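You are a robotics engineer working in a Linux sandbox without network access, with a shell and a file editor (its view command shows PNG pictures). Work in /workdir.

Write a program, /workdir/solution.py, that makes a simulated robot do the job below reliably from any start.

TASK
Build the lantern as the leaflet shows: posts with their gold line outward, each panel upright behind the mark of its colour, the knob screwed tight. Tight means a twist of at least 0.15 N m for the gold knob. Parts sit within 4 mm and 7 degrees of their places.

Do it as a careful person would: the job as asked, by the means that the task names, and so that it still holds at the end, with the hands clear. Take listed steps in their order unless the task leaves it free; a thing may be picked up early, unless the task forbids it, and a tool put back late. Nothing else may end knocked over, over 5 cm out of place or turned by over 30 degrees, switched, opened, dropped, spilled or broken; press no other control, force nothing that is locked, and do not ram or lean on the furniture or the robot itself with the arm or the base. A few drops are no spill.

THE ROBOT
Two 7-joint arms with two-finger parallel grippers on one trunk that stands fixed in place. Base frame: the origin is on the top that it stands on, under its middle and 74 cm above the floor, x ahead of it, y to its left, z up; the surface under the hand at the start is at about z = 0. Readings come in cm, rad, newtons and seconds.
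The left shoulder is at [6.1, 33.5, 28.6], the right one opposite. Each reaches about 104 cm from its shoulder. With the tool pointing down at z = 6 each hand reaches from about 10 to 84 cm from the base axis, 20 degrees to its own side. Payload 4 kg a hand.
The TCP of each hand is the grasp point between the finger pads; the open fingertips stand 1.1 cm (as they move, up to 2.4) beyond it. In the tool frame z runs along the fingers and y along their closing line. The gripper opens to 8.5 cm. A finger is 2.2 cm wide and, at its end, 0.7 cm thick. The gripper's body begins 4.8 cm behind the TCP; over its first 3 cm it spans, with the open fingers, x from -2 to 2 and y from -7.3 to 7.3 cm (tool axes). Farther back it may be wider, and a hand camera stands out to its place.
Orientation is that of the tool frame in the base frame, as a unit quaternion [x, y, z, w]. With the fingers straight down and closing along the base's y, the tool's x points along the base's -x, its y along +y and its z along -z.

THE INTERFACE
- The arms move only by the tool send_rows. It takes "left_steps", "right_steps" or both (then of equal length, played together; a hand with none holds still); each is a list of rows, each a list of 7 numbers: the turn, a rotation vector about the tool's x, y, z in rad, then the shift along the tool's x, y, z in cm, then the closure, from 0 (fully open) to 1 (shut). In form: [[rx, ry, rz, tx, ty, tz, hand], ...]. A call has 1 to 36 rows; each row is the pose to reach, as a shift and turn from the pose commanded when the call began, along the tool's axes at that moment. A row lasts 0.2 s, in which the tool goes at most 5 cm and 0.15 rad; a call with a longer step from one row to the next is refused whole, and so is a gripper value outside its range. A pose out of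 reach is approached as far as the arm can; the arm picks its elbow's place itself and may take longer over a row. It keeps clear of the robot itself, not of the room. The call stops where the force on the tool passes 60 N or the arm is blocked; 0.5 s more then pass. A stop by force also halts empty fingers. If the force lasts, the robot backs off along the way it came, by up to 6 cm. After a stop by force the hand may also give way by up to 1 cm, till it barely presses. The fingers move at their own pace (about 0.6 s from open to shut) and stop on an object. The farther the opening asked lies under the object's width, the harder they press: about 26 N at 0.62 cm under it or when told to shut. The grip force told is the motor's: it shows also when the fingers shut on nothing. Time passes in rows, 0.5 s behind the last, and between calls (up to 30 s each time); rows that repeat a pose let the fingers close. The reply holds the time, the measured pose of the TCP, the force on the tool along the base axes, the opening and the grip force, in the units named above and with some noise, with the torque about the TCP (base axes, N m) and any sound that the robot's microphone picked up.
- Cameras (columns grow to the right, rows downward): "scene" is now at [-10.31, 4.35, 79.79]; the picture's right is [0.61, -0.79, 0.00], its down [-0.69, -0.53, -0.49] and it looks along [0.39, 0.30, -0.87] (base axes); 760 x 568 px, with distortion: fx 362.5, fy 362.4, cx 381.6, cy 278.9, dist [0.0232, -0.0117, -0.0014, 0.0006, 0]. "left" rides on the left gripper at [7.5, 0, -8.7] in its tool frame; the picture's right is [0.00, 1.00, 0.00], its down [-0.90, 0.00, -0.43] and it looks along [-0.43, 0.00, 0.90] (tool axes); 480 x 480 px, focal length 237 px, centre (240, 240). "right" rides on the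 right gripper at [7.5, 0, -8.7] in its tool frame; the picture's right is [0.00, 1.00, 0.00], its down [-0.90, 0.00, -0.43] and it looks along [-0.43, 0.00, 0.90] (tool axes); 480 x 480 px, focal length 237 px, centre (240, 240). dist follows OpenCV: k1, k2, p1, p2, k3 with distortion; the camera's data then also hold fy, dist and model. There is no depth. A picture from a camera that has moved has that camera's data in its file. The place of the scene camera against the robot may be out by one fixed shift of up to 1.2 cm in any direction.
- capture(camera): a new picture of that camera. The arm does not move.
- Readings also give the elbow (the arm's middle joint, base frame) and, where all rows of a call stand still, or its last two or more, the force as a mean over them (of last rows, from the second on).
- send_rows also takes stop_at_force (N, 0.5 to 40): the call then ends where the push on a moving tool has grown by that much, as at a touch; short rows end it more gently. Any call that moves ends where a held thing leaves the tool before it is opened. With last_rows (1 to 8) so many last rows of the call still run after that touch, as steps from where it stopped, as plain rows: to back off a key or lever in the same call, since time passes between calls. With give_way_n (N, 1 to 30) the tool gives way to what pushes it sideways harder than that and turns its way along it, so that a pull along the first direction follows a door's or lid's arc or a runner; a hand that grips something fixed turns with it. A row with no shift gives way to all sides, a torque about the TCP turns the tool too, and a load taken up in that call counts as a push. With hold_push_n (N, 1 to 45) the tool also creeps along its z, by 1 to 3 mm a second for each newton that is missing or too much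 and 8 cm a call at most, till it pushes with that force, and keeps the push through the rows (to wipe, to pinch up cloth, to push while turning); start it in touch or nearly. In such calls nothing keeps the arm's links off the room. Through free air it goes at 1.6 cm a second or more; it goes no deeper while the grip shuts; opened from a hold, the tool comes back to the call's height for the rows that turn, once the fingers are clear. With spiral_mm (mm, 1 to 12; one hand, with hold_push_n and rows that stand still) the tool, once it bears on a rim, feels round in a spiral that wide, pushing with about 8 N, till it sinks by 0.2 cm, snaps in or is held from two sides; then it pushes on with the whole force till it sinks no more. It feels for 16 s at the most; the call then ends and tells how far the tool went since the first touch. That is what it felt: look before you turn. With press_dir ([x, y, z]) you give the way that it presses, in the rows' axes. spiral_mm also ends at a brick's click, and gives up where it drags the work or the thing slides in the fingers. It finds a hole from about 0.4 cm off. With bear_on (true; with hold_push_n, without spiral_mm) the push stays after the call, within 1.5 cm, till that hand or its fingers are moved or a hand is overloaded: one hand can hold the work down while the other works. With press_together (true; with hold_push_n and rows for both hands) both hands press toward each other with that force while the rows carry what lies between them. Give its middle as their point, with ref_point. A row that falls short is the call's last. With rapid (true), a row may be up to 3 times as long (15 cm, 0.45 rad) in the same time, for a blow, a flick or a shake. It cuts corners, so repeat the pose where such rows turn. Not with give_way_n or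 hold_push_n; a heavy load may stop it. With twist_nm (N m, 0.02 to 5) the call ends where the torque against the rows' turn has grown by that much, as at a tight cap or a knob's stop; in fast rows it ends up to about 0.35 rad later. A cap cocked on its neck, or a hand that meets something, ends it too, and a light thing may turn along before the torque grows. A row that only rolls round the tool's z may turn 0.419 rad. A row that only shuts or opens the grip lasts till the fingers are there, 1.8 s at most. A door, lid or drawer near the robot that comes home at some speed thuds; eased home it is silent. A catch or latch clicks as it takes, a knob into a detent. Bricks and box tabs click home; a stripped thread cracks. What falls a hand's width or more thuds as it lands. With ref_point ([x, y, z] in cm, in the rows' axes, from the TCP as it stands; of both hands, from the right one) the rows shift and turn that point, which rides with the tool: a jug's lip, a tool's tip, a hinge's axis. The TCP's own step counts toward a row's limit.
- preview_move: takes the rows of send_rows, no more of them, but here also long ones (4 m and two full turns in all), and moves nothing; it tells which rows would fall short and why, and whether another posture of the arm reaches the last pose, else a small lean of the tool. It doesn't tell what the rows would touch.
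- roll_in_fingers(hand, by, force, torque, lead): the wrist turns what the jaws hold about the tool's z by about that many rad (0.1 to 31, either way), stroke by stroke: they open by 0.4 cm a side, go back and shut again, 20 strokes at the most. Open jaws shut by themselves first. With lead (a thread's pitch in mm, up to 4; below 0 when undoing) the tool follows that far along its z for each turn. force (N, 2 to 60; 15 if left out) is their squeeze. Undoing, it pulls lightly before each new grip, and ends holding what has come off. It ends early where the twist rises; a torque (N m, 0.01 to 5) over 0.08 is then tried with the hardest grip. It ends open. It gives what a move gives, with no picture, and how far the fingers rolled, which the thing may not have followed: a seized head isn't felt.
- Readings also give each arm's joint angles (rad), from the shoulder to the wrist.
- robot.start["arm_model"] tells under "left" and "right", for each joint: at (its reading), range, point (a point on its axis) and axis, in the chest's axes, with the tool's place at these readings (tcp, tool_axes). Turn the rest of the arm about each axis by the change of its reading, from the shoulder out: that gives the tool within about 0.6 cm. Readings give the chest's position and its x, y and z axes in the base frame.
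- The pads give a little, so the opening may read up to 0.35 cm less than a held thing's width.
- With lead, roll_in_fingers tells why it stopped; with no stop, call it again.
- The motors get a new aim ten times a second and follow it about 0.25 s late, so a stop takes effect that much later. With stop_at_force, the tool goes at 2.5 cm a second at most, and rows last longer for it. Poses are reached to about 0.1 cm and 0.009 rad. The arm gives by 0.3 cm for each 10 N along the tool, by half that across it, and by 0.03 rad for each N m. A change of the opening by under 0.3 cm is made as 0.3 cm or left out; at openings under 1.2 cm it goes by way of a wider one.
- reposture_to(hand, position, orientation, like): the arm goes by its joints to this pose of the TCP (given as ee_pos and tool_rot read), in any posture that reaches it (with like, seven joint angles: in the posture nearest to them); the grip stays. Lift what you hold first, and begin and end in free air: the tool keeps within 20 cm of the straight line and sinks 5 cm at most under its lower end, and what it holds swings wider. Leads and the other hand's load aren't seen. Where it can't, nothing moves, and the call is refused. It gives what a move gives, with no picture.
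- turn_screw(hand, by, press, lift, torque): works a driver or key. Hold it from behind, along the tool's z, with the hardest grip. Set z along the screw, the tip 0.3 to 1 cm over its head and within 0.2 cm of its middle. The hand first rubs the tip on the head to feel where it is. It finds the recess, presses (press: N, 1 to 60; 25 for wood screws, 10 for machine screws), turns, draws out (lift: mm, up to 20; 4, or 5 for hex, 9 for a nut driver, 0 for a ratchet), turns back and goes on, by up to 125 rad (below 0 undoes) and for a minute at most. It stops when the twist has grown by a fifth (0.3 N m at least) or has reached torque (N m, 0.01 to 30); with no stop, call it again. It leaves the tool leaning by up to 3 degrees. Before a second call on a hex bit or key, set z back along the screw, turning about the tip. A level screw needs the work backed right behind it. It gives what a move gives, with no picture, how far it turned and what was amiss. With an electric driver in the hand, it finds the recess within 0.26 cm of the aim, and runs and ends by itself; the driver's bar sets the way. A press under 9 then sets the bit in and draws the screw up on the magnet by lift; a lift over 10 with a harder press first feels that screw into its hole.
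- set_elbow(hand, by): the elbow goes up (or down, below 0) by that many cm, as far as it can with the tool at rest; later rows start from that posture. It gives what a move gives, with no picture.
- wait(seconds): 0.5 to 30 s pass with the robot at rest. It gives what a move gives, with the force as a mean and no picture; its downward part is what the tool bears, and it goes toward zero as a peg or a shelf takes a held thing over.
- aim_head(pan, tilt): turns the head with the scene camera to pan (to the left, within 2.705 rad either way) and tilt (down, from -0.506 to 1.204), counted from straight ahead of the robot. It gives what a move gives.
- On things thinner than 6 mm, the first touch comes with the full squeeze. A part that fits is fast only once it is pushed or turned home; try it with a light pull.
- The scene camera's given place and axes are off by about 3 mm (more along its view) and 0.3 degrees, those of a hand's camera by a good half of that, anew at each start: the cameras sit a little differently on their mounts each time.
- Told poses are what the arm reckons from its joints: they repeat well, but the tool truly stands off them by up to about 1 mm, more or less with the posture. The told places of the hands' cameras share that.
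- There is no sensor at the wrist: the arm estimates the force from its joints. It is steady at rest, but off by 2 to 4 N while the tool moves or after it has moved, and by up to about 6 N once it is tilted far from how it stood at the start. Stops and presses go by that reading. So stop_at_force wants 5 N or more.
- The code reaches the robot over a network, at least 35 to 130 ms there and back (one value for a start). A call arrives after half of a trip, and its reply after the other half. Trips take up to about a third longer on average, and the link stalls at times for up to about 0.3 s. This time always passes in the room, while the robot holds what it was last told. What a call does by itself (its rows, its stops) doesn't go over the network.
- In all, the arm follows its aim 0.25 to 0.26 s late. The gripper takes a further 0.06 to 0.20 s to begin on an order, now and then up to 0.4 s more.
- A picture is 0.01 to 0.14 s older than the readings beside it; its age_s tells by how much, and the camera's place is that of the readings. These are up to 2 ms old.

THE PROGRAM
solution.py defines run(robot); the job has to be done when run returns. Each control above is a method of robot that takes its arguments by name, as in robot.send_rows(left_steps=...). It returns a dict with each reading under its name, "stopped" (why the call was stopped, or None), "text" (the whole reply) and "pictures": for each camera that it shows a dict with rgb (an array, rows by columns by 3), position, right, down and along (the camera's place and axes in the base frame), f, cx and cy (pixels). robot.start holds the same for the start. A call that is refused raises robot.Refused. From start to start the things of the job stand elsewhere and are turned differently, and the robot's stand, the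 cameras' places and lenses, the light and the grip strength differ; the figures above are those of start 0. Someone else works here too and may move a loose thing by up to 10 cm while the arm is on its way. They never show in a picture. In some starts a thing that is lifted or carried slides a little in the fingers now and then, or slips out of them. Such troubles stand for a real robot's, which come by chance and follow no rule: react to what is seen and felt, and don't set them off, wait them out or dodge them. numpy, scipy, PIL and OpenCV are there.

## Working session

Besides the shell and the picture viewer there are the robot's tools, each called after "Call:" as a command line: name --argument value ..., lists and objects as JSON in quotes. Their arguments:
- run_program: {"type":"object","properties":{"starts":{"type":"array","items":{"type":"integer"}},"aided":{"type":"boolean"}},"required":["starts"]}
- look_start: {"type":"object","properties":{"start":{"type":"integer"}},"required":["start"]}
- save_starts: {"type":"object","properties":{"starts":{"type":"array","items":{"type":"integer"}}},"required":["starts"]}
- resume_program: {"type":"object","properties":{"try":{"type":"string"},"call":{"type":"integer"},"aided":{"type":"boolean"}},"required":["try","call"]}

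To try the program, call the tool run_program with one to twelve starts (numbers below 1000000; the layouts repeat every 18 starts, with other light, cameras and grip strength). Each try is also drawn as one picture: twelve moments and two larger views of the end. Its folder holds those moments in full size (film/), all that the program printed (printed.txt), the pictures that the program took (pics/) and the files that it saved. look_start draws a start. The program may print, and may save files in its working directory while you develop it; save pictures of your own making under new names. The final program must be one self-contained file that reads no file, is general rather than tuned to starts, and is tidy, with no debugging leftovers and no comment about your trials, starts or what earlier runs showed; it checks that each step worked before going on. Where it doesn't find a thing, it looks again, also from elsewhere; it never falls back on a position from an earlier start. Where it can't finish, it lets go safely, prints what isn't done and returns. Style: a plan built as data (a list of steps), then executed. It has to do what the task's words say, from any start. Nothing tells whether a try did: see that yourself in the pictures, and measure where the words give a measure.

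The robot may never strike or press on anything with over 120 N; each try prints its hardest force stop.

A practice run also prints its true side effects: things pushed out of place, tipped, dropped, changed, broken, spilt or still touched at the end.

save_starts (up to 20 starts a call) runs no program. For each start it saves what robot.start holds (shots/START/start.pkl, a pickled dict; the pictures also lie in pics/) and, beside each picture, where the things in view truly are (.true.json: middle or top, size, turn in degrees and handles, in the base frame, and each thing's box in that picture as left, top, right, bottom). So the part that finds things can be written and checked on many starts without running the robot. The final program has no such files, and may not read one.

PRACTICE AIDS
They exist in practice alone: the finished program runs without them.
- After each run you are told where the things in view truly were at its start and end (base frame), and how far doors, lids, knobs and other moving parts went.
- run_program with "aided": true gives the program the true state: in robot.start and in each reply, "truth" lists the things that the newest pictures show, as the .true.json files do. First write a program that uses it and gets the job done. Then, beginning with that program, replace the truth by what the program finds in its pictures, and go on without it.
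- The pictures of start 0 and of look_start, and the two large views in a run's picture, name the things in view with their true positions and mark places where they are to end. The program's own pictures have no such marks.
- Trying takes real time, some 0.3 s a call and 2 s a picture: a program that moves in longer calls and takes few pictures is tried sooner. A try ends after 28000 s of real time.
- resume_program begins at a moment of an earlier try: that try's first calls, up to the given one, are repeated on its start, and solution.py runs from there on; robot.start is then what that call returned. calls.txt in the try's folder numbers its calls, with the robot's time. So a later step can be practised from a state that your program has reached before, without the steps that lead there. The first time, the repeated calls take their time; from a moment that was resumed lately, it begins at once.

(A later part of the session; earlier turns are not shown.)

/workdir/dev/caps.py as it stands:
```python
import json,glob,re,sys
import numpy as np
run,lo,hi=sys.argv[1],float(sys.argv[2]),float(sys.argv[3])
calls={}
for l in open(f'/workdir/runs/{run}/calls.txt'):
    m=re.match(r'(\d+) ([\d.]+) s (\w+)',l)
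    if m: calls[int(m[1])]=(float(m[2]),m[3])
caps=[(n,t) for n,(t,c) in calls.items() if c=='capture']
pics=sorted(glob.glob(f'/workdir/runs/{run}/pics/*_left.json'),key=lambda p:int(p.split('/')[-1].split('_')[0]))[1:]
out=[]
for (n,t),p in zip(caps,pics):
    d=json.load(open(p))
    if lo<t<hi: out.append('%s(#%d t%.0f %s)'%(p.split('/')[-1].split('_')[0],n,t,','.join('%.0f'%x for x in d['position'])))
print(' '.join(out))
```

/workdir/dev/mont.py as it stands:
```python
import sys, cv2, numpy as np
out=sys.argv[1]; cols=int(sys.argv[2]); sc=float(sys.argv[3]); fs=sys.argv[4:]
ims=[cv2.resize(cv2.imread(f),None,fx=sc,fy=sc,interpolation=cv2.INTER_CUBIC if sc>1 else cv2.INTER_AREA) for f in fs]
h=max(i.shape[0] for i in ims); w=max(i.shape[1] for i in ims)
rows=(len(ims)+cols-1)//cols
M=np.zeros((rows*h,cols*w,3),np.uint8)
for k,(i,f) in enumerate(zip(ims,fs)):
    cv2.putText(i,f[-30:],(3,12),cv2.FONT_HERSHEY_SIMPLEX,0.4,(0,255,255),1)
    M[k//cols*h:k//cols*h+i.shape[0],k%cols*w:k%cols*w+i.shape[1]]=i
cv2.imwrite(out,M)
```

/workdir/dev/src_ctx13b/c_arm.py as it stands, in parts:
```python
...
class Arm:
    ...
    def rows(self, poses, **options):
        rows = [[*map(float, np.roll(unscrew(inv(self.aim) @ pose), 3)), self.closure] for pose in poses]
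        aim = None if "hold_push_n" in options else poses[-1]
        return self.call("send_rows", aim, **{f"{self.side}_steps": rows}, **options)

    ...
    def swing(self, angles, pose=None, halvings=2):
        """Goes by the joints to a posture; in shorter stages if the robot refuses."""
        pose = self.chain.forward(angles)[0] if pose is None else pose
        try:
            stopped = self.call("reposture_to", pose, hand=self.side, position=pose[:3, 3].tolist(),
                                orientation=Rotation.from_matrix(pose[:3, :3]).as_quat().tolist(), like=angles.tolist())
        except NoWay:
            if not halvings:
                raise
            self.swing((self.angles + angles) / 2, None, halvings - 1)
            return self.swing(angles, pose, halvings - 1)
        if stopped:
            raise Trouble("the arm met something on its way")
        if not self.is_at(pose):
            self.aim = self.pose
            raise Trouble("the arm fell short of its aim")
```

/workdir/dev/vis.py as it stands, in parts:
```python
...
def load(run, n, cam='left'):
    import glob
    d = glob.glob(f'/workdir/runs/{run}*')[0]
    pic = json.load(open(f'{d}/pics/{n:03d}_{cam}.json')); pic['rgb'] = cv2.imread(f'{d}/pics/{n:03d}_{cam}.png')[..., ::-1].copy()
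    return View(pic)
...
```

```bash
cd /workdir; f(){ awk -v a=$2 -v b=$3 '$2>a && $2<b {printf "%s:%s:%s  ", $1,$2,$4} END{print ""}' runs/051_start$1/calls.txt | sed 's/send_rows/R/g; s/capture/C/g; s/reposture_to/P/g'; python dev/caps.py 051_start$1 $2 $3; echo; }; f 185 1235 1300; f 186 1005 1052; f 189 1445 1500; f 189 338 376
```

```text
578:1236.1:R  579:1236.2:C  580:1237.7:R  581:1241.3:P  582:1243.8:P  583:1246.2:P  584:1247.3:P  585:1248.6:R  586:1248.7:C  587:1250.2:R  588:1250.3:C  589:1251.8:R  590:1257.5:R  591:1259.4:R  592:1261.2:R  593:1262.7:R  594:1265.7:R  595:1267.4:R  596:1273.7:P  597:1279.8:P  598:1279.9:C  599:1282.2:P  600:1282.3:C  601:1285.0:P  602:1285.0:C  603:1287.2:P  604:1287.2:C  605:1289.9:P  606:1290.0:C  607:1292.8:P  608:1292.8:C  609:1295.8:P  610:1295.9:C  
631(#579 t1236 58,48,37) 639(#586 t1249 46,39,8) 641(#588 t1250 46,33,8) 651(#598 t1280 -2,55,51) 653(#600 t1282 13,56,51) 655(#602 t1285 18,56,46) 657(#604 t1287 28,47,46) 659(#606 t1290 27,44,51) 661(#608 t1293 29,26,51) 663(#610 t1296 15,18,51)

491:1008.2:P  492:1009.8:R  493:1009.8:C  494:1011.7:R  495:1011.8:C  496:1013.4:R  497:1018.2:R  498:1020.2:R  499:1021.9:R  500:1023.5:R  501:1025.5:R  502:1026.7:R  503:1028.5:R  504:1037.0:P  505:1045.4:P  506:1045.4:C  507:1047.4:P  508:1047.5:C  509:1050.2:P  510:1050.2:C  
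542(#493 t1010 69,56,17) 544(#495 t1012 69,50,17) 555(#506 t1045 -2,55,51) 558(#508 t1048 13,56,51) 560(#510 t1050 18,56,46)

647:1445.6:R  648:1447.2:R  649:1448.8:R  650:1448.8:C  651:1450.5:R  652:1450.6:C  653:1452.0:R  654:1463.3:P  655:1464.8:P  656:1466.5:R  657:1466.6:C  658:1468.3:R  659:1468.3:C  660:1469.8:R  661:1475.8:R  662:1477.6:R  663:1479.3:R  664:1480.9:R  665:1483.7:R  666:1485.4:R  667:1490.2:P  668:1495.0:P  669:1495.1:C  670:1496.8:P  671:1496.9:C  672:1499.6:P  673:1499.7:C  
704(#650 t1449 57,46,36) 706(#652 t1451 63,46,36) 711(#657 t1467 50,69,19) 713(#659 t1468 50,63,19) 723(#669 t1495 -2,55,51) 725(#671 t1497 13,56,51) 727(#673 t1500 18,56,46)

125:339.9:P  126:341.3:R  127:341.3:C  128:343.2:R  129:343.3:C  130:345.0:R  131:346.5:R  132:346.6:C  133:348.4:R  134:355.8:R  135:357.6:R  136:359.1:R  137:361.5:R  138:362.8:R  139:364.8:R  140:369.2:P  141:373.6:P  142:373.7:C  143:375.9:P  144:375.9:C  
155(#127 t341 55,80,30) 157(#129 t343 61,74,30) 160(#132 t347 61,86,30) 171(#142 t374 -2,55,51) 173(#144 t376 13,56,51)
```

```bash
cd /workdir; a=runs/051_start185/pics; b=runs/051_start189/pics; c=runs/051_start186/pics; python dev/mont.py dev/a.png 4 0.8 $a/639_left.png $a/641_left.png $a/670_left.png $a/679_left.png $b/711_left.png $b/713_left.png $b/740_left.png $b/749_left.png $c/542_left.png $c/544_left.png $c/573_left.png $c/575_left.png; for n in $a/639 $a/670 $b/711 $b/740 $c/542 $c/573; do python -c "
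import json,sys
d=json.load(open('$n'+'_left.json')); print('$n',[round(x,1) for x in d['position']],[round(x,2) for x in d['along']])"; done; ls $a | awk -F_ '$1>=639 && $1<=652' | grep png | tr '\n' ' '
```

```text
runs/051_start185/pics/639 [46.2, 39.3, 8.5] [-0.09, 0.94, -0.33]
runs/051_start185/pics/670 [50.1, 71.0, 16.9] [0.05, -0.63, -0.77]
runs/051_start189/pics/711 [50.1, 68.9, 18.6] [-0.36, -0.24, -0.9]
runs/051_start189/pics/740 [45.6, 62.9, 18.6] [-0.39, -0.16, -0.9]
runs/051_start186/pics/542 [69.3, 56.4, 17.4] [0.4, 0.46, -0.79]
runs/051_start186/pics/573 [75.3, 69.8, 20.5] [-0.23, 0.04, -0.97]
639_left.png 641_left.png 651_left.png 
```

View /workdir/dev/a.png

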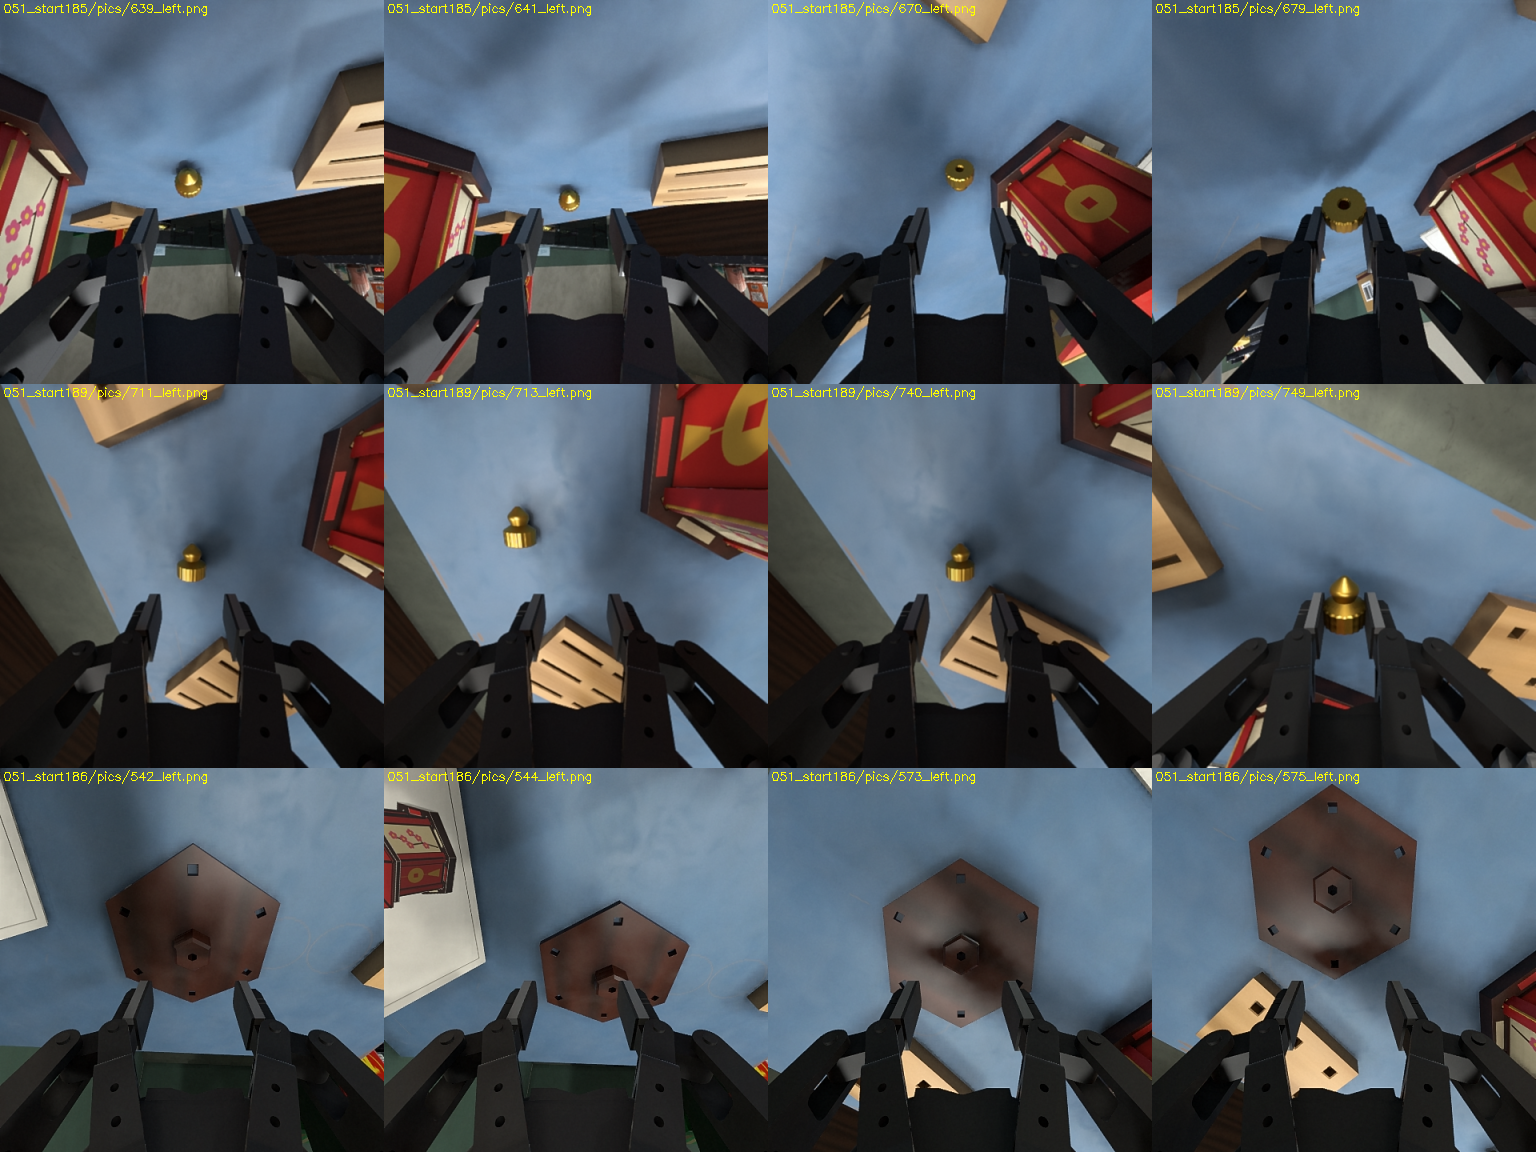

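Call:
run_program --starts '[191,192,193,194,195,196,197]'

```text
start 191: the program ran to its end; ended at 2032 s after 855 calls; force stops 0; side effects: none; picture: runs/052_start191/film.png
truly, at the start (base frame, cm): lantern foot middle [57.6, 51.2, 9.9], turned 34.0 degrees; lantern lamp middle [30.0, 65.9, 2.4], turned -173.0 degrees; lantern post middle [50.6, 78.7, 7.6], turned 133.0 degrees; red lantern panel middle [24.2, 49.6, 6.0], turned -133.0 degrees; lantern post middle [46.6, 74.9, 7.6], turned 133.0 degrees; cream lantern panel middle [18.4, 43.5, 6.0], turned -133.0 degrees; lantern post middle [42.6, 71.1, 7.6], turned 133.0 degrees; red lantern panel middle [27.1, 46.9, 6.0], turned -133.0 degrees; lantern post middle [54.0, 75.1, 7.6], turned 133.0 degrees; cream lantern panel middle [21.3, 40.8, 6.0], turned -133.0 degrees; lantern post middle [50.0, 71.3, 7.6], turned 133.0 degrees; red lantern panel middle [30.0, 44.2, 6.0], turned -133.0 degrees; lantern post middle [46.0, 67.5, 7.6], turned 133.0 degrees; cream lantern panel middle [24.2, 38.0, 6.0], turned -133.0 degrees; lantern crown middle [74.8, 73.5, 1.4], turned 99.0 degrees; lantern roof middle [38.6, 33.2, 2.3], turned -141.0 degrees
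truly, at the end (base frame, cm): lantern foot middle [57.9, 50.9, 9.9], turned 33.0 degrees; lantern post middle [58.3, 43.8, 7.4], turned -87.0 degrees; lantern post middle [52.0, 47.1, 7.4], turned -147.0 degrees; cream lantern panel middle [55.1, 45.3, 7.4], turned 153.0 degrees; red lantern panel middle [51.7, 50.6, 7.4], turned 93.0 degrees; lantern post middle [51.6, 54.1, 7.4], turned 153.0 degrees; lantern crown middle [58.0, 50.9, 14.4], turned 93.0 degrees; lantern roof middle [57.9, 51.0, 16.8], turned -147.0 degrees; gold knob middle [57.9, 50.9, 20.7], turned 142.0 degrees; lantern leaflet middle [70.9, 28.0, 13.3], turned -136.0 degrees; lantern carton middle [43.7, -4.8, 6.0], turned -132.0 degrees; post holder middle [48.2, 73.2, 1.1], turned -137.0 degrees
put on the crown: the crown does not go into its place
screw the knob tight: the part slipped out of the fingers
screw the knob tight: the part slipped out of the fingers
The lantern is built.

start 192: the program ran to its end; ended at 1633 s after 652 calls; force stops 0; side effects: none; picture: runs/052_start192/film.png
truly, at the start (base frame, cm): lantern foot middle [48.2, 48.4, 9.9], turned 132.0 degrees; lantern lamp middle [41.4, 62.0, 2.4], turned -155.0 degrees; lantern post middle [57.5, 84.8, 7.6], turned 151.0 degrees; red lantern panel middle [21.2, 48.7, 6.0], turned -128.0 degrees; lantern post middle [54.8, 79.9, 7.6], turned 151.0 degrees; lantern post middle [52.2, 75.1, 7.6], turned 151.0 degrees; red lantern panel middle [24.4, 46.3, 6.0], turned -128.0 degrees; lantern post middle [61.9, 82.4, 7.6], turned 151.0 degrees; cream lantern panel middle [19.3, 39.6, 6.0], turned -128.0 degrees; lantern post middle [59.2, 77.5, 7.6], turned 151.0 degrees; red lantern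 panel middle [27.6, 43.8, 6.0], turned -128.0 degrees; lantern post middle [56.6, 72.7, 7.6], turned 151.0 degrees; cream lantern panel middle [22.4, 37.2, 6.0], turned -128.0 degrees; lantern crown middle [66.1, 60.8, 1.4], turned -47.0 degrees; lantern roof middle [36.0, 29.6, 2.3], turned -120.0 degrees; gold knob middle [33.7, 55.1, 1.3], turned -138.0 degrees
truly, at the end (base frame, cm): lantern foot middle [48.2, 48.5, 9.9], turned 132.0 degrees; red lantern panel middle [49.5, 42.4, 7.4], turned 12.0 degrees; lantern post middle [41.4, 47.0, 7.4], turned -168.0 degrees; lantern post middle [43.5, 53.7, 7.4], turned 132.0 degrees; red lantern panel middle [42.4, 50.4, 7.4], turned -108.0 degrees; lantern post middle [53.0, 43.2, 7.4], turned -48.0 degrees; lantern post middle [46.1, 41.8, 7.4], turned -109.0 degrees; cream lantern panel middle [43.6, 44.3, 7.4], turned -48.0 degrees; lantern crown middle [48.3, 48.5, 14.4], turned -48.0 degrees; lantern roof middle [48.2, 48.5, 16.8], turned -108.0 degrees; gold knob middle [48.2, 48.5, 20.7], turned -172.0 degrees; lantern leaflet middle [71.3, 29.3, 13.3], turned -134.0 degrees; lantern carton middle [43.7, -4.8, 6.0], turned -132.0 degrees; panel holder middle [22.0, 42.8, 1.1], turned -128.0 degrees
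slide in red panel 2: the panel does not sit in its place
The lantern is built.

start 193: the program ran to its end; ended at 1472 s after 597 calls; force stops 0; side effects: none; picture: runs/052_start193/film.png
truly, at the start (base frame, cm): lantern foot middle [50.1, 48.5, 9.9], turned -61.0 degrees; lantern lamp middle [41.4, 65.9, 2.4], turned -166.0 degrees; lantern post middle [51.1, 81.5, 7.6], turned 134.0 degrees; red lantern panel middle [22.8, 50.8, 6.0], turned -145.0 degrees; lantern post middle [47.1, 77.7, 7.6], turned 134.0 degrees; cream lantern panel middle [15.9, 45.9, 6.0], turned -145.0 degrees; lantern post middle [43.2, 73.9, 7.6], turned 134.0 degrees; red lantern panel middle [25.1, 47.5, 6.0], turned -145.0 degrees; lantern post middle [54.6, 78.0, 7.6], turned 134.0 degrees; cream lantern panel middle [18.2, 42.7, 6.0], turned -145.0 degrees; lantern post middle [50.6, 74.1, 7.6], turned 134.0 degrees; red lantern panel middle [27.4, 44.2, 6.0], turned -145.0 degrees; lantern post middle [46.7, 70.3, 7.6], turned 134.0 degrees; cream lantern panel middle [20.5, 39.4, 6.0], turned -145.0 degrees; lantern crown middle [80.9, 60.8, 1.4], turned 170.0 degrees; lantern roof middle [35.2, 27.0, 2.3], turned -110.0 degrees
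truly, at the end (base frame, cm): lantern foot middle [50.0, 48.5, 9.9], turned -62.0 degrees; lantern post middle [46.2, 42.5, 7.4], turned -122.0 degrees; lantern post middle [42.9, 48.7, 7.4], turned 178.0 degrees; cream lantern panel middle [44.7, 51.7, 7.4], turned -122.0 degrees; lantern post middle [53.3, 42.2, 7.4], turned -62.0 degrees; red lantern panel middle [44.5, 45.6, 7.4], turned -63.0 degrees; lantern post middle [46.7, 54.7, 7.4], turned 118.0 degrees; cream lantern panel middle [49.8, 42.2, 7.4], turned 178.0 degrees; lantern crown middle [50.0, 48.5, 14.4], turned 178.0 degrees; lantern roof middle [50.0, 48.5, 16.8], turned -122.0 degrees; gold knob middle [50.0, 48.5, 20.7], turned -25.0 degrees; lantern leaflet middle [66.8, 25.4, 13.3], turned -135.0 degrees; lantern carton middle [43.7, -4.8, 6.0], turned -132.0 degrees; post holder middle [48.8, 76.0, 1.1], turned -136.0 degrees; panel holder middle [21.8, 44.8, 1.1], turned -145.0 degrees
The lantern is built.

start 194: the program ran to its end; ended at 2314 s after 900 calls; force stops 0; side effects: none; picture: runs/052_start194/film.png
truly, at the start (base frame, cm): lantern foot middle [50.4, 49.4, 9.9], turned 35.0 degrees; lantern lamp middle [42.5, 64.9, 2.4], turned 107.0 degrees; lantern post middle [58.0, 85.2, 7.6], turned 136.0 degrees; red lantern panel middle [21.8, 47.9, 6.0], turned -113.0 degrees; lantern post middle [54.2, 81.2, 7.6], turned 136.0 degrees; cream lantern panel middle [18.5, 40.1, 6.0], turned -113.0 degrees; lantern post middle [50.4, 77.2, 7.6], turned 136.0 degrees; red lantern panel middle [25.5, 46.4, 6.0], turned -113.0 degrees; lantern post middle [61.6, 81.7, 7.6], turned 136.0 degrees; cream lantern panel middle [22.2, 38.6, 6.0], turned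 -113.0 degrees; lantern post middle [57.8, 77.7, 7.6], turned 136.0 degrees; red lantern panel middle [29.2, 44.8, 6.0], turned -113.0 degrees; lantern post middle [54.0, 73.8, 7.6], turned 136.0 degrees; cream lantern panel middle [25.9, 37.1, 6.0], turned -113.0 degrees; lantern crown middle [75.8, 71.4, 1.4], turned -93.0 degrees; lantern roof middle [36.5, 25.1, 2.3], turned 55.0 degrees
truly, at the end (base frame, cm): lantern foot middle [50.4, 49.5, 9.9], turned 35.0 degrees; lantern post middle [44.7, 45.4, 7.4], turned -145.0 degrees; lantern post middle [44.0, 52.4, 7.4], turned 155.0 degrees; lantern post middle [56.8, 46.5, 7.4], turned -25.0 degrees; cream lantern panel middle [47.8, 43.8, 7.4], turned 155.0 degrees; lantern post middle [56.1, 53.6, 7.4], turned 36.0 degrees; red lantern panel middle [44.2, 48.9, 7.4], turned -84.0 degrees; lantern post middle [51.1, 42.5, 7.4], turned -85.0 degrees; cream lantern panel middle [56.6, 50.0, 7.4], turned 95.0 degrees; lantern crown middle [50.5, 49.5, 14.4], turned -144.0 degrees; lantern roof middle [50.4, 49.5, 16.8], turned 35.0 degrees; gold knob middle [50.4, 49.5, 20.7], turned -137.0 degrees; lantern leaflet middle [70.2, 26.7, 13.3], turned -137.0 degrees; lantern carton middle [43.7, -4.8, 6.0], turned -132.0 degrees; panel holder middle [24.0, 42.3, 1.1], turned -113.0 degrees; post holder middle [55.9, 79.5, 1.1], turned -134.0 degrees
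set post 5: the part slipped out of the fingers
set post 5: the fingers did not close on the post as expected
set post 5: the post did not stay where it was put
set post 5: the part slipped out of the fingers
The lantern is built.

start 195: the program ran to its end; ended at 1462 s after 616 calls; force stops 0; side effects: none; picture: runs/052_start195/film.png
truly, at the start (base frame, cm): lantern foot middle [56.8, 49.8, 9.9], turned -148.0 degrees; lantern lamp middle [39.5, 71.9, 2.4], turned 1.0 degrees; lantern post middle [57.0, 85.0, 7.6], turned 151.0 degrees; red lantern panel middle [35.5, 63.0, 6.0], turned -135.0 degrees; lantern post middle [54.3, 80.2, 7.6], turned 151.0 degrees; cream lantern panel middle [29.6, 57.0, 6.0], turned -135.0 degrees; lantern post middle [51.6, 75.4, 7.6], turned 151.0 degrees; red lantern panel middle [38.3, 60.2, 6.0], turned -135.0 degrees; lantern post middle [61.3, 82.5, 7.6], turned 151.0 degrees; cream lantern panel middle [32.4, 54.2, 6.0], turned -135.0 degrees; lantern post middle [58.6, 77.7, 7.6], turned 151.0 degrees; red lantern panel middle [41.2, 57.4, 6.0], turned -135.0 degrees; lantern post middle [55.9, 72.9, 7.6], turned 151.0 degrees; cream lantern panel middle [35.3, 51.4, 6.0], turned -135.0 degrees; lantern crown middle [80.7, 71.9, 1.4], turned -162.0 degrees; lantern roof middle [37.5, 30.3, 2.3], turned -150.0 degrees
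truly, at the end (base frame, cm): lantern foot middle [56.9, 49.8, 9.9], turned -149.0 degrees; lantern post middle [50.9, 46.1, 7.4], turned -149.0 degrees; cream lantern panel middle [50.6, 49.6, 7.4], turned -89.0 degrees; lantern post middle [50.7, 53.2, 7.4], turned 152.0 degrees; red lantern panel middle [53.9, 44.3, 7.4], turned -28.0 degrees; lantern post middle [57.0, 42.8, 7.4], turned -89.0 degrees; lantern crown middle [56.9, 49.8, 14.4], turned 151.0 degrees; lantern roof middle [56.9, 49.8, 16.8], turned -88.0 degrees; gold knob middle [56.9, 49.8, 20.7], turned -87.0 degrees; lantern leaflet middle [77.7, 32.3, 13.3], turned -136.0 degrees; panel holder middle [35.4, 57.0, 1.1], turned -135.0 degrees; post holder middle [56.3, 79.0, 1.1], turned -119.0 degrees
The lantern is built.

start 196: the program ran to its end; ended at 1431 s after 596 calls; force stops 0; side effects: none; picture: runs/052_start196/film.png
truly, at the start (base frame, cm): lantern foot middle [47.1, 42.0, 9.9], turned 123.0 degrees; lantern lamp middle [43.5, 67.5, 2.4], turned -136.0 degrees; lantern post middle [58.5, 86.8, 7.6], turned 129.0 degrees; red lantern panel middle [21.7, 51.4, 6.0], turned -125.0 degrees; lantern post middle [54.2, 83.4, 7.6], turned 129.0 degrees; cream lantern panel middle [16.9, 44.5, 6.0], turned -125.0 degrees; lantern post middle [49.9, 79.9, 7.6], turned 129.0 degrees; red lantern panel middle [25.0, 49.2, 6.0], turned -125.0 degrees; lantern post middle [61.7, 82.9, 7.6], turned 129.0 degrees; cream lantern panel middle [20.2, 42.3, 6.0], turned -125.0 degrees; lantern post middle [57.4, 79.4, 7.6], turned 129.0 degrees; red lantern panel middle [28.3, 46.9, 6.0], turned -125.0 degrees; lantern post middle [53.1, 76.0, 7.6], turned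 129.0 degrees; cream lantern panel middle [23.5, 40.0, 6.0], turned -125.0 degrees; lantern crown middle [70.8, 63.5, 1.4], turned 173.0 degrees; lantern roof middle [37.7, 17.0, 2.3], turned 42.0 degrees
truly, at the end (base frame, cm): lantern foot middle [47.1, 42.0, 9.9], turned 123.0 degrees; lantern post middle [50.9, 36.1, 7.4], turned -57.0 degrees; red lantern panel middle [41.5, 44.8, 7.4], turned -117.0 degrees; lantern post middle [43.9, 35.8, 7.4], turned -117.0 degrees; lantern post middle [40.0, 41.7, 7.4], turned -177.0 degrees; red lantern panel middle [47.5, 35.8, 7.4], turned 2.0 degrees; lantern post middle [43.3, 48.0, 7.4], turned 123.0 degrees; cream lantern panel middle [41.9, 38.7, 7.4], turned -57.0 degrees; lantern crown middle [47.2, 42.0, 14.4], turned -177.0 degrees; lantern roof middle [47.1, 42.0, 16.8], turned 63.0 degrees; gold knob middle [47.1, 42.0, 20.7], turned -75.0 degrees; lantern leaflet middle [73.9, 31.8, 13.3], turned -131.0 degrees; panel holder middle [22.8, 45.6, 1.1], turned -125.0 degrees; lantern carton middle [43.7, -4.8, 6.0], turned -132.0 degrees
The lantern is built.

start 197: the program ran to its end; ended at 1543 s after 636 calls; force stops 0; side effects: none; picture: runs/052_start197/film.png
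truly, at the start (base frame, cm): lantern foot middle [56.3, 49.3, 9.9], turned 161.0 degrees; lantern lamp middle [36.3, 51.9, 2.4], turned 138.0 degrees; lantern post middle [50.5, 78.4, 7.6], turned 142.0 degrees; red lantern panel middle [19.9, 50.7, 6.0], turned -129.0 degrees; lantern post middle [47.1, 74.0, 7.6], turned 142.0 degrees; lantern post middle [43.7, 69.7, 7.6], turned 142.0 degrees; red lantern panel middle [23.0, 48.2, 6.0], turned -129.0 degrees; lantern post middle [54.5, 75.3, 7.6], turned 142.0 degrees; cream lantern panel middle [17.8, 41.6, 6.0], turned -129.0 degrees; lantern post middle [51.1, 71.0, 7.6], turned 142.0 degrees; red lantern panel middle [26.2, 45.7, 6.0], turned -129.0 degrees; lantern post middle [47.7, 66.6, 7.6], turned 142.0 degrees; cream lantern panel middle [20.9, 39.1, 6.0], turned -129.0 degrees; lantern crown middle [72.9, 66.6, 1.4], turned 33.0 degrees; lantern roof middle [34.0, 29.1, 2.3], turned 148.0 degrees; gold knob middle [41.8, 57.2, 1.3], turned -33.0 degrees
truly, at the end (base frame, cm): lantern foot middle [56.4, 49.3, 9.9], turned 161.0 degrees; lantern post middle [51.0, 44.7, 7.4], turned -141.0 degrees; lantern post middle [49.7, 51.6, 7.4], turned 162.0 degrees; cream lantern panel middle [54.3, 43.4, 7.4], turned 161.0 degrees; red lantern panel middle [50.3, 48.1, 7.4], turned 100.0 degrees; lantern post middle [57.7, 42.3, 7.4], turned -79.0 degrees; lantern crown middle [56.4, 49.3, 14.4], turned -19.0 degrees; lantern roof middle [56.4, 49.3, 16.8], turned -139.0 degrees; gold knob middle [56.4, 49.3, 20.7], turned 152.0 degrees; lantern leaflet middle [69.3, 23.9, 13.3], turned -134.0 degrees; lantern carton middle [43.7, -4.8, 6.0], turned -132.0 degrees; post holder middle [49.0, 72.5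, 1.1], turned -128.0 degrees
The lantern is built.
```

View /workdir/runs/052_start194/film.png

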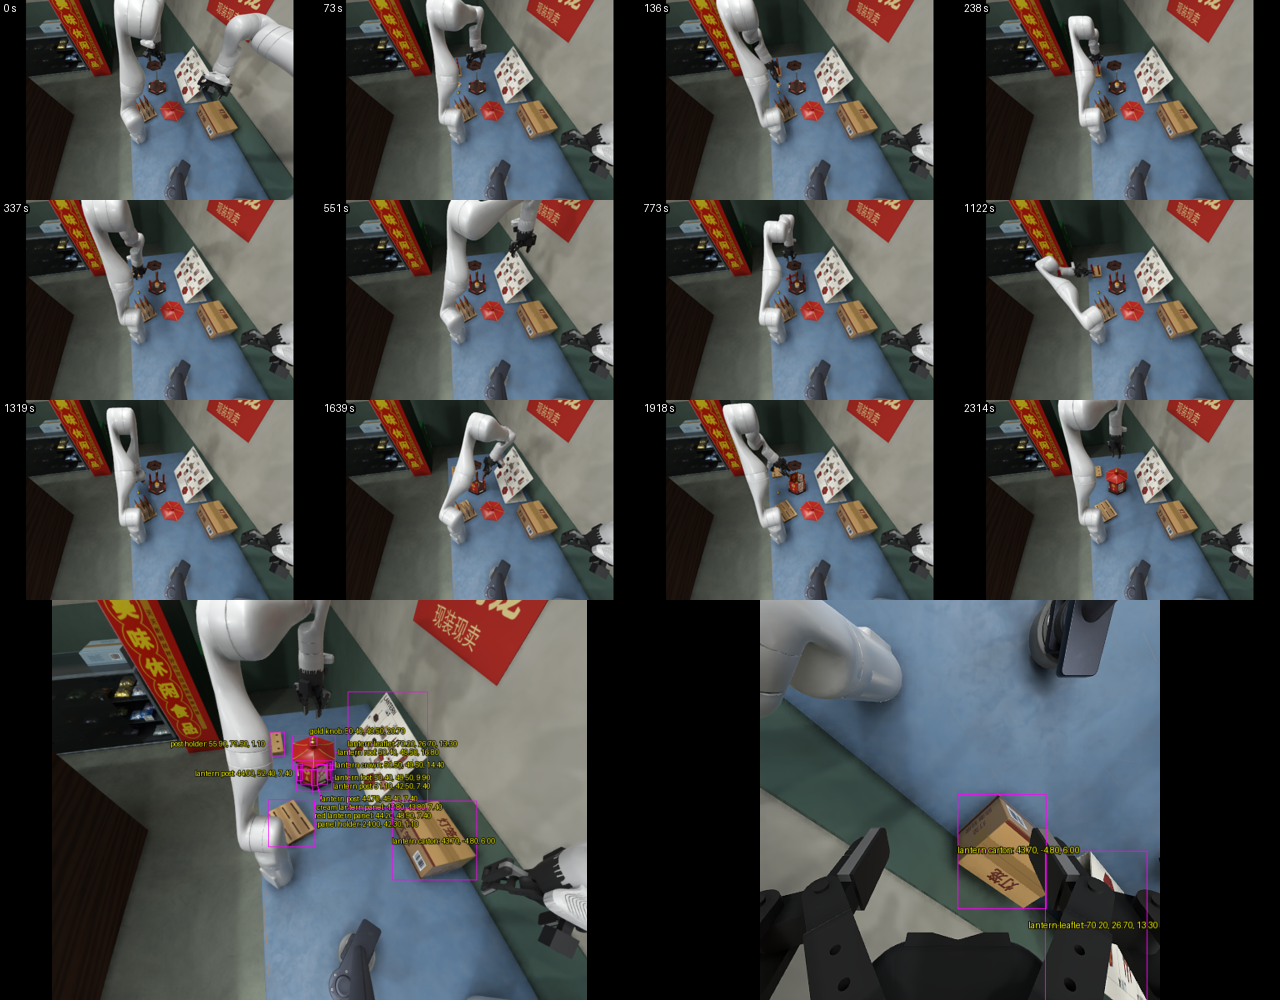

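```bash
cd /workdir; python dev/caps.py 052_start194 480 1500; echo; python dev/caps.py 052_start192 620 960
```

```text
262(#228 t481 61,76,30) 265(#231 t484 61,88,30) 275(#240 t508 -2,55,51) 277(#242 t510 13,56,51) 279(#244 t513 18,56,46) 281(#246 t515 28,47,46) 283(#248 t518 27,44,51) 285(#250 t521 29,26,51) 287(#252 t524 15,18,51) 291(#255 t556 65,84,43) 293(#257 t563 40,87,39) 295(#259 t567 38,73,39) 298(#261 t581 57,65,39) 300(#263 t590 62,83,28) 302(#265 t595 47,89,28) 304(#267 t601 41,74,28) 307(#269 t615 56,67,28) 312(#273 t654 65,84,22) 314(#275 t656 59,84,22) 325(#286 t682 -2,55,51) 327(#288 t684 13,56,51) 330(#290 t686 18,56,46) 332(#292 t688 28,47,46) 334(#294 t691 27,44,51) 336(#296 t694 29,26,51) 338(#298 t697 15,18,51) 343(#302 t739 65,87,22) 345(#304 t741 59,93,22) 353(#312 t758 60,64,17) 361(#319 t773 69,67,27) 363(#321 t778 53,73,27) 365(#323 t782 47,59,27) 368(#326 t797 62,52,27) 372(#329 t816 73,56,14) 374(#331 t818 67,62,14) 384(#341 t839 44,70,23) 392(#349 t856 61,70,33) 395(#351 t862 45,76,33) 397(#353 t866 39,61,33) 399(#355 t880 54,55,33) 404(#360 t902 -2,55,51) 406(#362 t904 13,56,51) 409(#364 t907 18,56,46) 411(#366 t909 28,47,46) 413(#368 t912 27,44,51) 415(#370 t915 29,26,51) 417(#372 t918 15,18,51) 420(#375 t952 64,71,39) 423(#377 t957 45,78,39) 425(#379 t962 37,60,39) 427(#381 t976 56,52,39) 429(#383 t985 69,71,26) 432(#386 t992 53,77,26) 435(#389 t998 47,62,26) 438(#391 t1011 62,56,26) 441(#394 t1030 70,64,14) 443(#396 t1032 70,58,14) 453(#406 t1053 44,81,29) 455(#408 t1054 44,75,34) 462(#414 t1066 44,81,29) 464(#416 t1068 44,75,34) 470(#422 t1078 44,82,28) 472(#424 t1080 44,82,33) 478(#430 t1091 44,82,28) 483(#435 t1101 43,82,28) 485(#437 t1103 43,82,33) 491(#443 t1114 44,82,28) 497(#448 t1124 43,82,28) 502(#453 t1134 44,82,28) 504(#455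 t1136 44,82,33) 510(#461 t1147 44,82,28) 515(#466 t1157 43,82,28) 522(#473 t1180 -2,55,51) 525(#475 t1182 13,56,51) 527(#477 t1185 18,56,46) 529(#479 t1187 28,47,46) 531(#481 t1190 27,44,51) 533(#483 t1193 29,26,51) 535(#485 t1196 15,18,51) 538(#488 t1229 61,80,43) 540(#490 t1235 39,86,39) 542(#492 t1239 37,72,39) 545(#494 t1253 56,64,39) 547(#496 t1262 61,73,28) 549(#498 t1268 46,79,28) 551(#500 t1272 40,65,28) 553(#502 t1286 55,58,28) 558(#507 t1316 41,67,19) 560(#509 t1318 41,73,24) 571(#519 t1338 41,75,7) 573(#521 t1340 35,81,7) 582(#530 t1356 61,70,33) 584(#532 t1362 45,76,32) 586(#534 t1366 39,61,33) 588(#536 t1380 54,54,32) 592(#539 t1400 39,67,27) 594(#541 t1401 39,61,27) 603(#550 t1418 39,53,26) 605(#552 t1420 33,53,26) 607(#554 t1422 39,53,26) 609(#556 t1424 33,53,26) 615(#562 t1433 39,53,26) 617(#564 t1434 33,53,26) 624(#571 t1448 39,54,28) 626(#573 t1450 33,54,33) 631(#578 t1469 45,65,26) 633(#580 t1470 45,71,26) 643(#589 t1495 61,43,24) 645(#591 t1497 61,37,29)

336(#295 t640 45,46,33) 339(#297 t642 45,40,33) 341(#299 t648 45,46,33) 343(#301 t650 51,52,38) 353(#310 t678 44,44,29) 355(#312 t680 38,38,29) 360(#317 t706 24,47,29) 362(#319 t708 30,41,29) 365(#322 t711 18,53,29) 373(#329 t727 40,51,38) 375(#331 t729 40,45,38) 377(#333 t733 40,51,38) 379(#335 t735 34,57,38) 389(#344 t763 43,50,34) 391(#346 t765 43,56,34) 397(#352 t778 -2,55,51) 399(#354 t780 13,56,51) 401(#356 t783 18,56,46) 403(#358 t785 28,47,46) 405(#360 t788 27,44,51) 407(#362 t791 29,26,51) 409(#364 t794 15,18,51) 413(#367 t829 56,56,39) 415(#369 t834 36,63,39) 418(#372 t840 29,45,39) 421(#375 t855 48,37,39) 424(#378 t862 33,40,21) 426(#380 t864 33,46,21) 435(#388 t883 47,53,30) 437(#390 t885 41,53,30) 439(#392 t889 47,53,30) 441(#394 t891 41,47,30) 451(#403 t920 46,57,26) 453(#405 t921 46,63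,26) 458(#410 t934 33,29,23) 460(#412 t936 33,35,23) 467(#419 t950 52,52,31) 469(#421 t952 52,58,31) 472(#424 t955 58,51,31)
```

```bash
cd /workdir; a=runs/052_start194/pics; b=runs/052_start192/pics; python dev/mont.py dev/a.png 4 0.8 $a/300_left.png $a/353_left.png $a/392_left.png $a/453_left.png $a/515_left.png $a/547_left.png $a/573_left.png $a/626_left.png $b/389_left.png $b/391_left.png $b/415_left.png $b/418_left.png
```

```text
(no output)
```

View /workdir/dev/a.png

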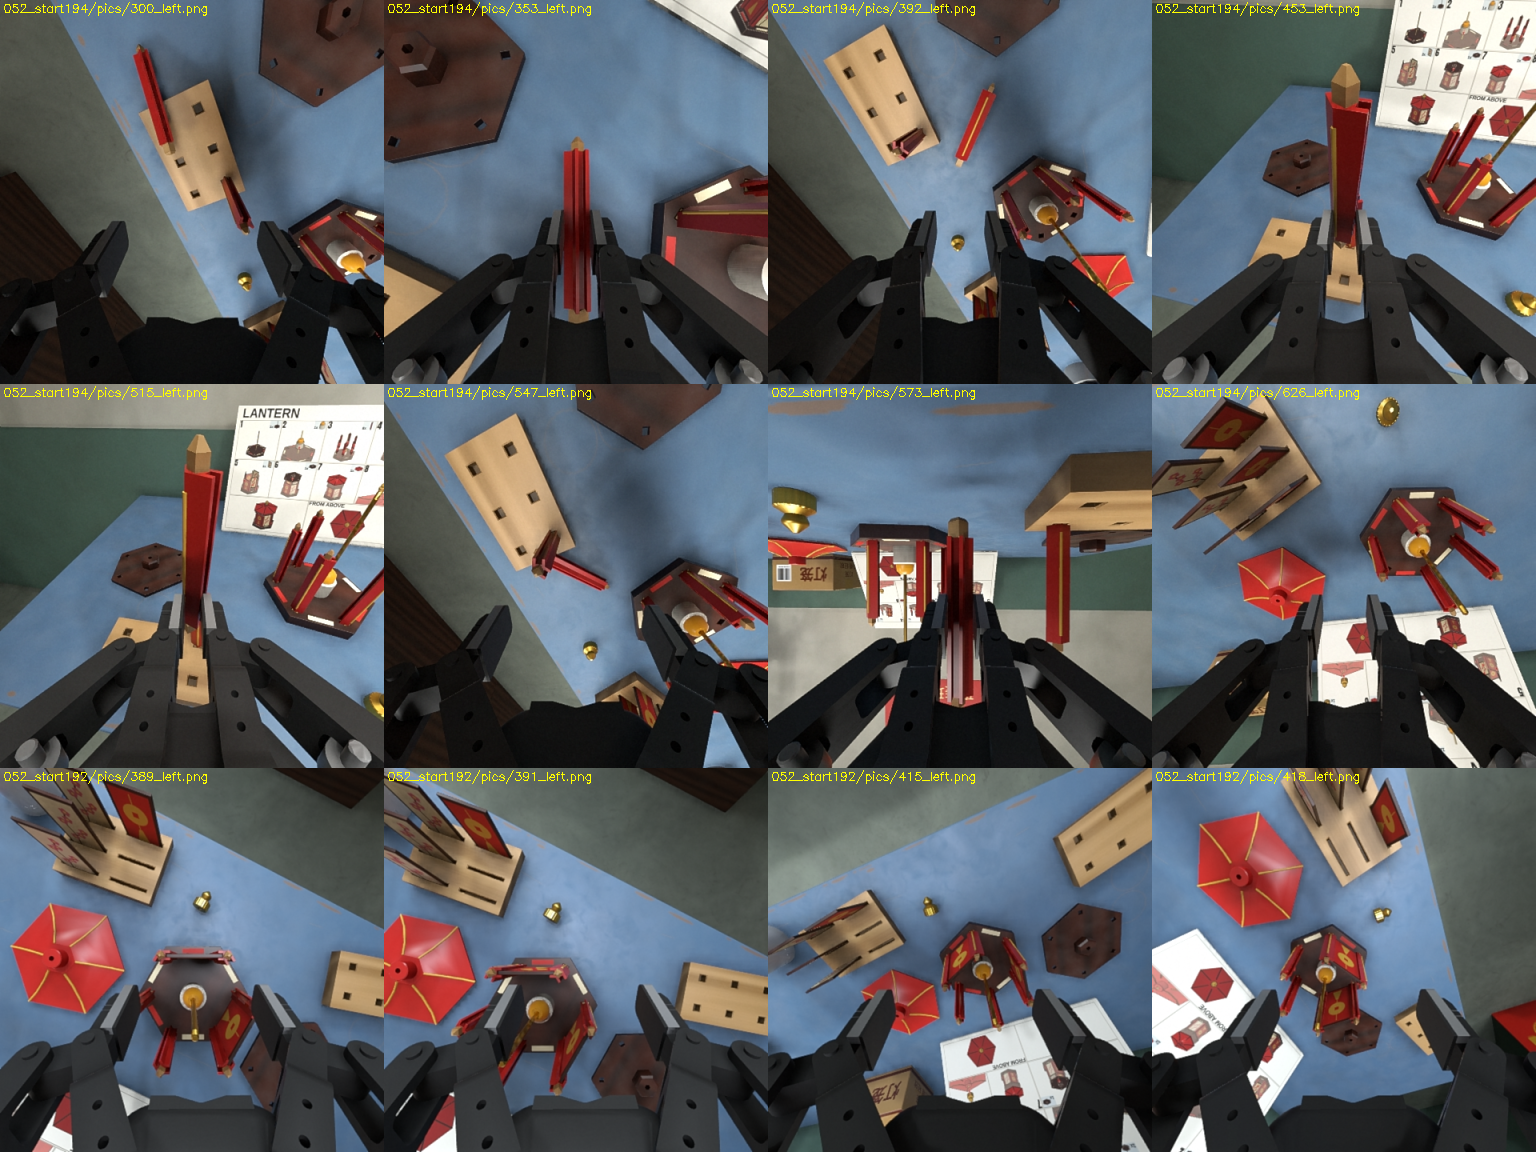

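```bash
cd /workdir; grep -n -i "post" src/b_things.py | head -20; python dev/caps.py 052_start194 1880 2140; for s in 191; do python dev/caps.py 052_start$s 1050 1800; done
```

```text
4:TENON, SHOULDER, POST_LENGTH = 1.4, 12.35, 13.6
10:POST_RACK, PANEL_RACK = (9.6, 16.0, 2.2), (17.0, 11.6, 2.2)
11:POST_SLOTS = [shift(x, y, 0.8) for x, y in product((-2.5, 2.5), (-5.5, 0, 5.5))]
18:def post_pieces():
23:              rounded(4, [(0.495, SHOULDER), (0.495, POST_LENGTH - 0.4), (0.18, POST_LENGTH)], "tan")]
99:    "post": Shape(post_pieces(), pitch=0.6, rests=(), likenesses=either_way_up(POST_LENGTH, 12)),
104:    "post rack": rack_shape(POST_RACK, (1.2, 1.2), POST_SLOTS),
833(#775 t1891 40,64,29) 835(#777 t1893 46,70,29) 837(#779 t1895 40,64,29) 839(#781 t1898 55,79,29) 849(#790 t1927 38,67,25) 851(#792 t1929 44,61,25) 855(#796 t1940 76,71,21) 857(#798 t1941 70,71,21) 865(#806 t1958 53,48,37) 867(#808 t1961 38,63,37) 870(#811 t1965 38,48,37) 872(#813 t1970 53,48,37) 880(#821 t1994 50,49,34) 882(#823 t1996 44,49,34) 888(#829 t2007 41,15,20) 890(#831 t2009 41,9,25) 899(#839 t2026 51,40,35) 901(#841 t2028 36,40,35) 904(#844 t2033 66,40,35) 906(#846 t2038 51,40,35) 908(#848 t2040 51,40,40) 916(#856 t2061 51,38,34) 918(#858 t2063 51,32,34) 923(#863 t2081 28,59,19) 925(#865 t2083 28,65,18) 933(#873 t2097 44,52,34) 935(#875 t2099 37,58,34) 938(#878 t2102 44,68,34) 940(#880 t2108 44,53,34) 942(#882 t2110 44,68,34)
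535(#483 t1070 48,66,28) 537(#485 t1072 54,72,28) 539(#487 t1077 48,66,28) 541(#489 t1080 33,51,28) 550(#498 t1110 45,70,24) 552(#500 t1112 51,64,24) 557(#504 t1122 74,73,21) 559(#506 t1124 68,73,21) 567(#514 t1139 60,53,37) 569(#516 t1142 45,38,37) 572(#519 t1148 45,47,37) 574(#521 t1153 60,53,37) 576(#523 t1156 66,68,37) 691(#635 t1355 77,75,19) 701(#645 t1379 -2,55,51) 703(#647 t1382 13,56,51) 706(#649 t1384 18,56,46) 708(#651 t1387 28,47,46) 710(#653 t1390 27,44,51) 712(#655 t1393 29,26,51) 714(#657 t1397 15,18,51) 719(#662 t1421 75,73,21) 721(#664 t1423 69,73,21) 729(#672 t1437 60,52,37) 731(#674 t1441 45,37,37) 734(#677 t1446 45,46,37) 737(#680 t1453 60,52,37) 739(#682 t1457 45,37,37) 743(#685 t1462 45,46,37) 745(#687 t1468 60,52,37) 747(#689 t1470 66,67,37) 756(#698 t1498 58,51,34) 758(#700 t1500 52,51,34) 763(#705 t1511 45,25,20) 765(#707 t1513 39,19,20) 773(#715 t1529 63,43,35) 775(#717 t1532 48,37,35) 777(#719 t1537 63,43,35) 780(#721 t1539 63,49,40) 788(#729 t1562 64,42,34) 790(#731 t1564 58,36,34) 795(#736 t1589 32,60,19) 797(#738 t1591 32,54,19) 805(#746 t1615 40,49,15) 812(#752 t1625 40,49,18) 814(#754 t1627 34,49,19) 819(#759 t1643 33,74,9) 821(#761 t1645 33,80,9) 828(#768 t1667 37,59,17) 834(#774 t1677 35,63,19) 836(#776 t1679 35,69,19) 841(#781 t1696 35,64,19) 843(#783 t1697 41,64,18) 854(#793 t1720 -2,55,51) 856(#795 t1722 13,56,51) 858(#797 t1725 18,56,46) 860(#799 t1728 28,47,46) 862(#801 t1731 27,44,51) 864(#803 t1734 29,26,51) 866(#805 t1737 15,18,51) 869(#808 t1758 52,63,39) 871(#810 t1763 32,70,39) 873(#812 t1769 25,52,39) 875(#814 t1783 44,44,39) 879(#818 t1794 39,64,18) 881(#820 t1796 39,70,18)
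```

```bash
cd /workdir; a=runs/052_start194/pics; b=runs/052_start191/pics; python dev/mont.py dev/a.png 3 1.0 $a/839_left.png $a/867_left.png $a/925_left.png $b/567_left.png $b/576_left.png $b/691_left.png; awk '$2>1150 && $2<1362 {printf "%s:%s:%s  ", $1,$2,$4} END{print ""}' runs/052_start191/calls.txt | sed 's/send_rows/R/g; s/capture/C/g; s/reposture_to/P/g' | cut -c1-1500; grep -n "def lower" -B2 -A48 src/g_build.py
```

```text
521:1153.4:C  522:1156.3:R  523:1156.4:C  524:1158.8:R  525:1159.9:R  526:1168.0:R  527:1175.8:R  528:1177.9:R  529:1179.0:R  530:1180.0:R  531:1182.7:R  532:1183.7:R  533:1184.8:R  534:1187.6:R  535:1188.6:R  536:1189.7:R  537:1192.8:R  538:1193.8:R  539:1194.8:R  540:1197.9:R  541:1198.9:R  542:1200.0:R  543:1202.8:R  544:1203.8:R  545:1204.9:R  546:1207.5:R  547:1208.6:R  548:1209.6:R  549:1212.4:R  550:1213.4:R  551:1214.5:R  552:1217.4:R  553:1218.4:R  554:1219.5:R  555:1222.5:R  556:1223.6:R  557:1224.7:R  558:1227.4:R  559:1228.5:R  560:1229.5:R  561:1232.3:R  562:1233.3:R  563:1234.4:R  564:1236.9:R  565:1238.0:R  566:1239.1:R  567:1241.9:R  568:1243.0:R  569:1244.0:R  570:1246.5:R  571:1247.6:R  572:1248.6:R  573:1251.6:R  574:1252.6:R  575:1253.7:R  576:1256.8:R  577:1257.9:R  578:1258.9:R  579:1262.4:R  580:1263.4:R  581:1264.5:R  582:1267.3:R  583:1268.4:R  584:1269.4:R  585:1272.3:R  586:1273.3:R  587:1274.5:R  588:1277.3:R  589:1278.5:R  590:1279.5:R  591:1282.4:R  592:1283.5:R  593:1284.6:R  594:1286.8:R  595:1287.9:R  596:1289.0:R  597:1292.0:R  598:1293.2:R  599:1294.2:R  600:1297.3:R  601:1298.3:R  602:1299.4:R  603:1302.4:R  604:1303.4:R  605:1304.5:R  606:1307.3:R  607:1308.4:R  608:1309.5:R  609:1313.1:R  610:1314.1:R  611:1315.2:R  612:1318.1:R  613:1319.2:R  614:1320.2:R  615:1323.0:R  616:1324.1:R  617:1325.1:R  618:1327.9:R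  619:1329.0:R  620:1330.0:R  621:1332.8:R  622:1333.8:R  623:1334.9:R  624:1337.8:R  625:1338.8:R  626:1339.8:R  627:1342.7:R  62
111-        self.load = self.load._replace(pose=inv(tool) @ part.pose)
112-
113:    def lower(self, goal, descent):
114-        """Brings the held part straight down to its place, feeling for the way in where it catches."""
115-        self.way_out = self.arm.aim[:3, 3]
116-        reached = deepest = descent.entry + 0.2
117-        middle, poke = np.zeros(2), 0
118-        while poke < len(POKES):
119-            if reached > descent.entry - 1.5:
120-                self.arm.go_to(self.way_out)
121-                self.measure_load()
122-                reached = max(reached, descent.entry + 0.2)
123-            line = shift(*(middle + POKES[poke])) @ goal @ inv(self.load.pose)
124-            if (norm(unscrew(inv(line) @ self.arm.aim)[3:]) > 0.12
125-                    and self.space().access(line, self.load.move.handling, descent.drop)[1] is None):
126-                raise Trouble(f"the {self.load.part.kind} has turned in the fingers")
127-            self.arm.go(shift(z=reached + 0.6) @ line)
128-            self.arm.line(shift(z=0 if descent.fall else -0.8) @ line, step=0.1, stop_at_force=7)
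129-            reached = (self.arm.pose @ self.load.pose)[2, 3] - goal[2, 3]
130-            if reached < descent.free:
131-                return
132-            self.arm.go(shift(z=reached + 0.6) @ line)
133-            if -0.45 < reached - descent.entry < 1:
134-                on_rim = shift(z=descent.entry - reached) @ line @ self.load.pose
135-                self.load = self.load._replace(pose=inv(line) @ on_rim)
136-                reached = descent.entry
137-            if reached < deepest - 0.5:
138-                middle, poke, deepest = middle + POKES[poke], 0, reached
139-            poke += 1
140-        raise Trouble(f"the {self.load.part.kind} does not go into its place")
141-
142-    def hand_over(self, goal, holder):
143-        """Notes that the held part now stands at its goal."""
144-        load, self.load, self.arm.held = self.load, None, 0
145-        load.part.move_to(goal)
146-        load.part.put_on(holder)
147-        self.way_out = (self.arm.aim @ shift(z=-BACK_OFF))[:3, 3]
148-
149-    def let_go(self, goal, holder=None):
150-        """Opens the fingers, at first so little that a tall part can come to rest between them."""
151-        openings = self.arm.width + 0.5, self.load.move.handling.opening
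152-        self.hand_over(goal, holder)
153-        for opening in openings:
154-            self.arm.grip(opening)
155-        self.back_out()
156-
157-    def check_seated(self, part):
158-        """Measures a part that has been let go against its seat."""
159-        pictures = self.close_views([part])
160-        self.locate(part.holder, pictures)
161-        seat = part.pose
```

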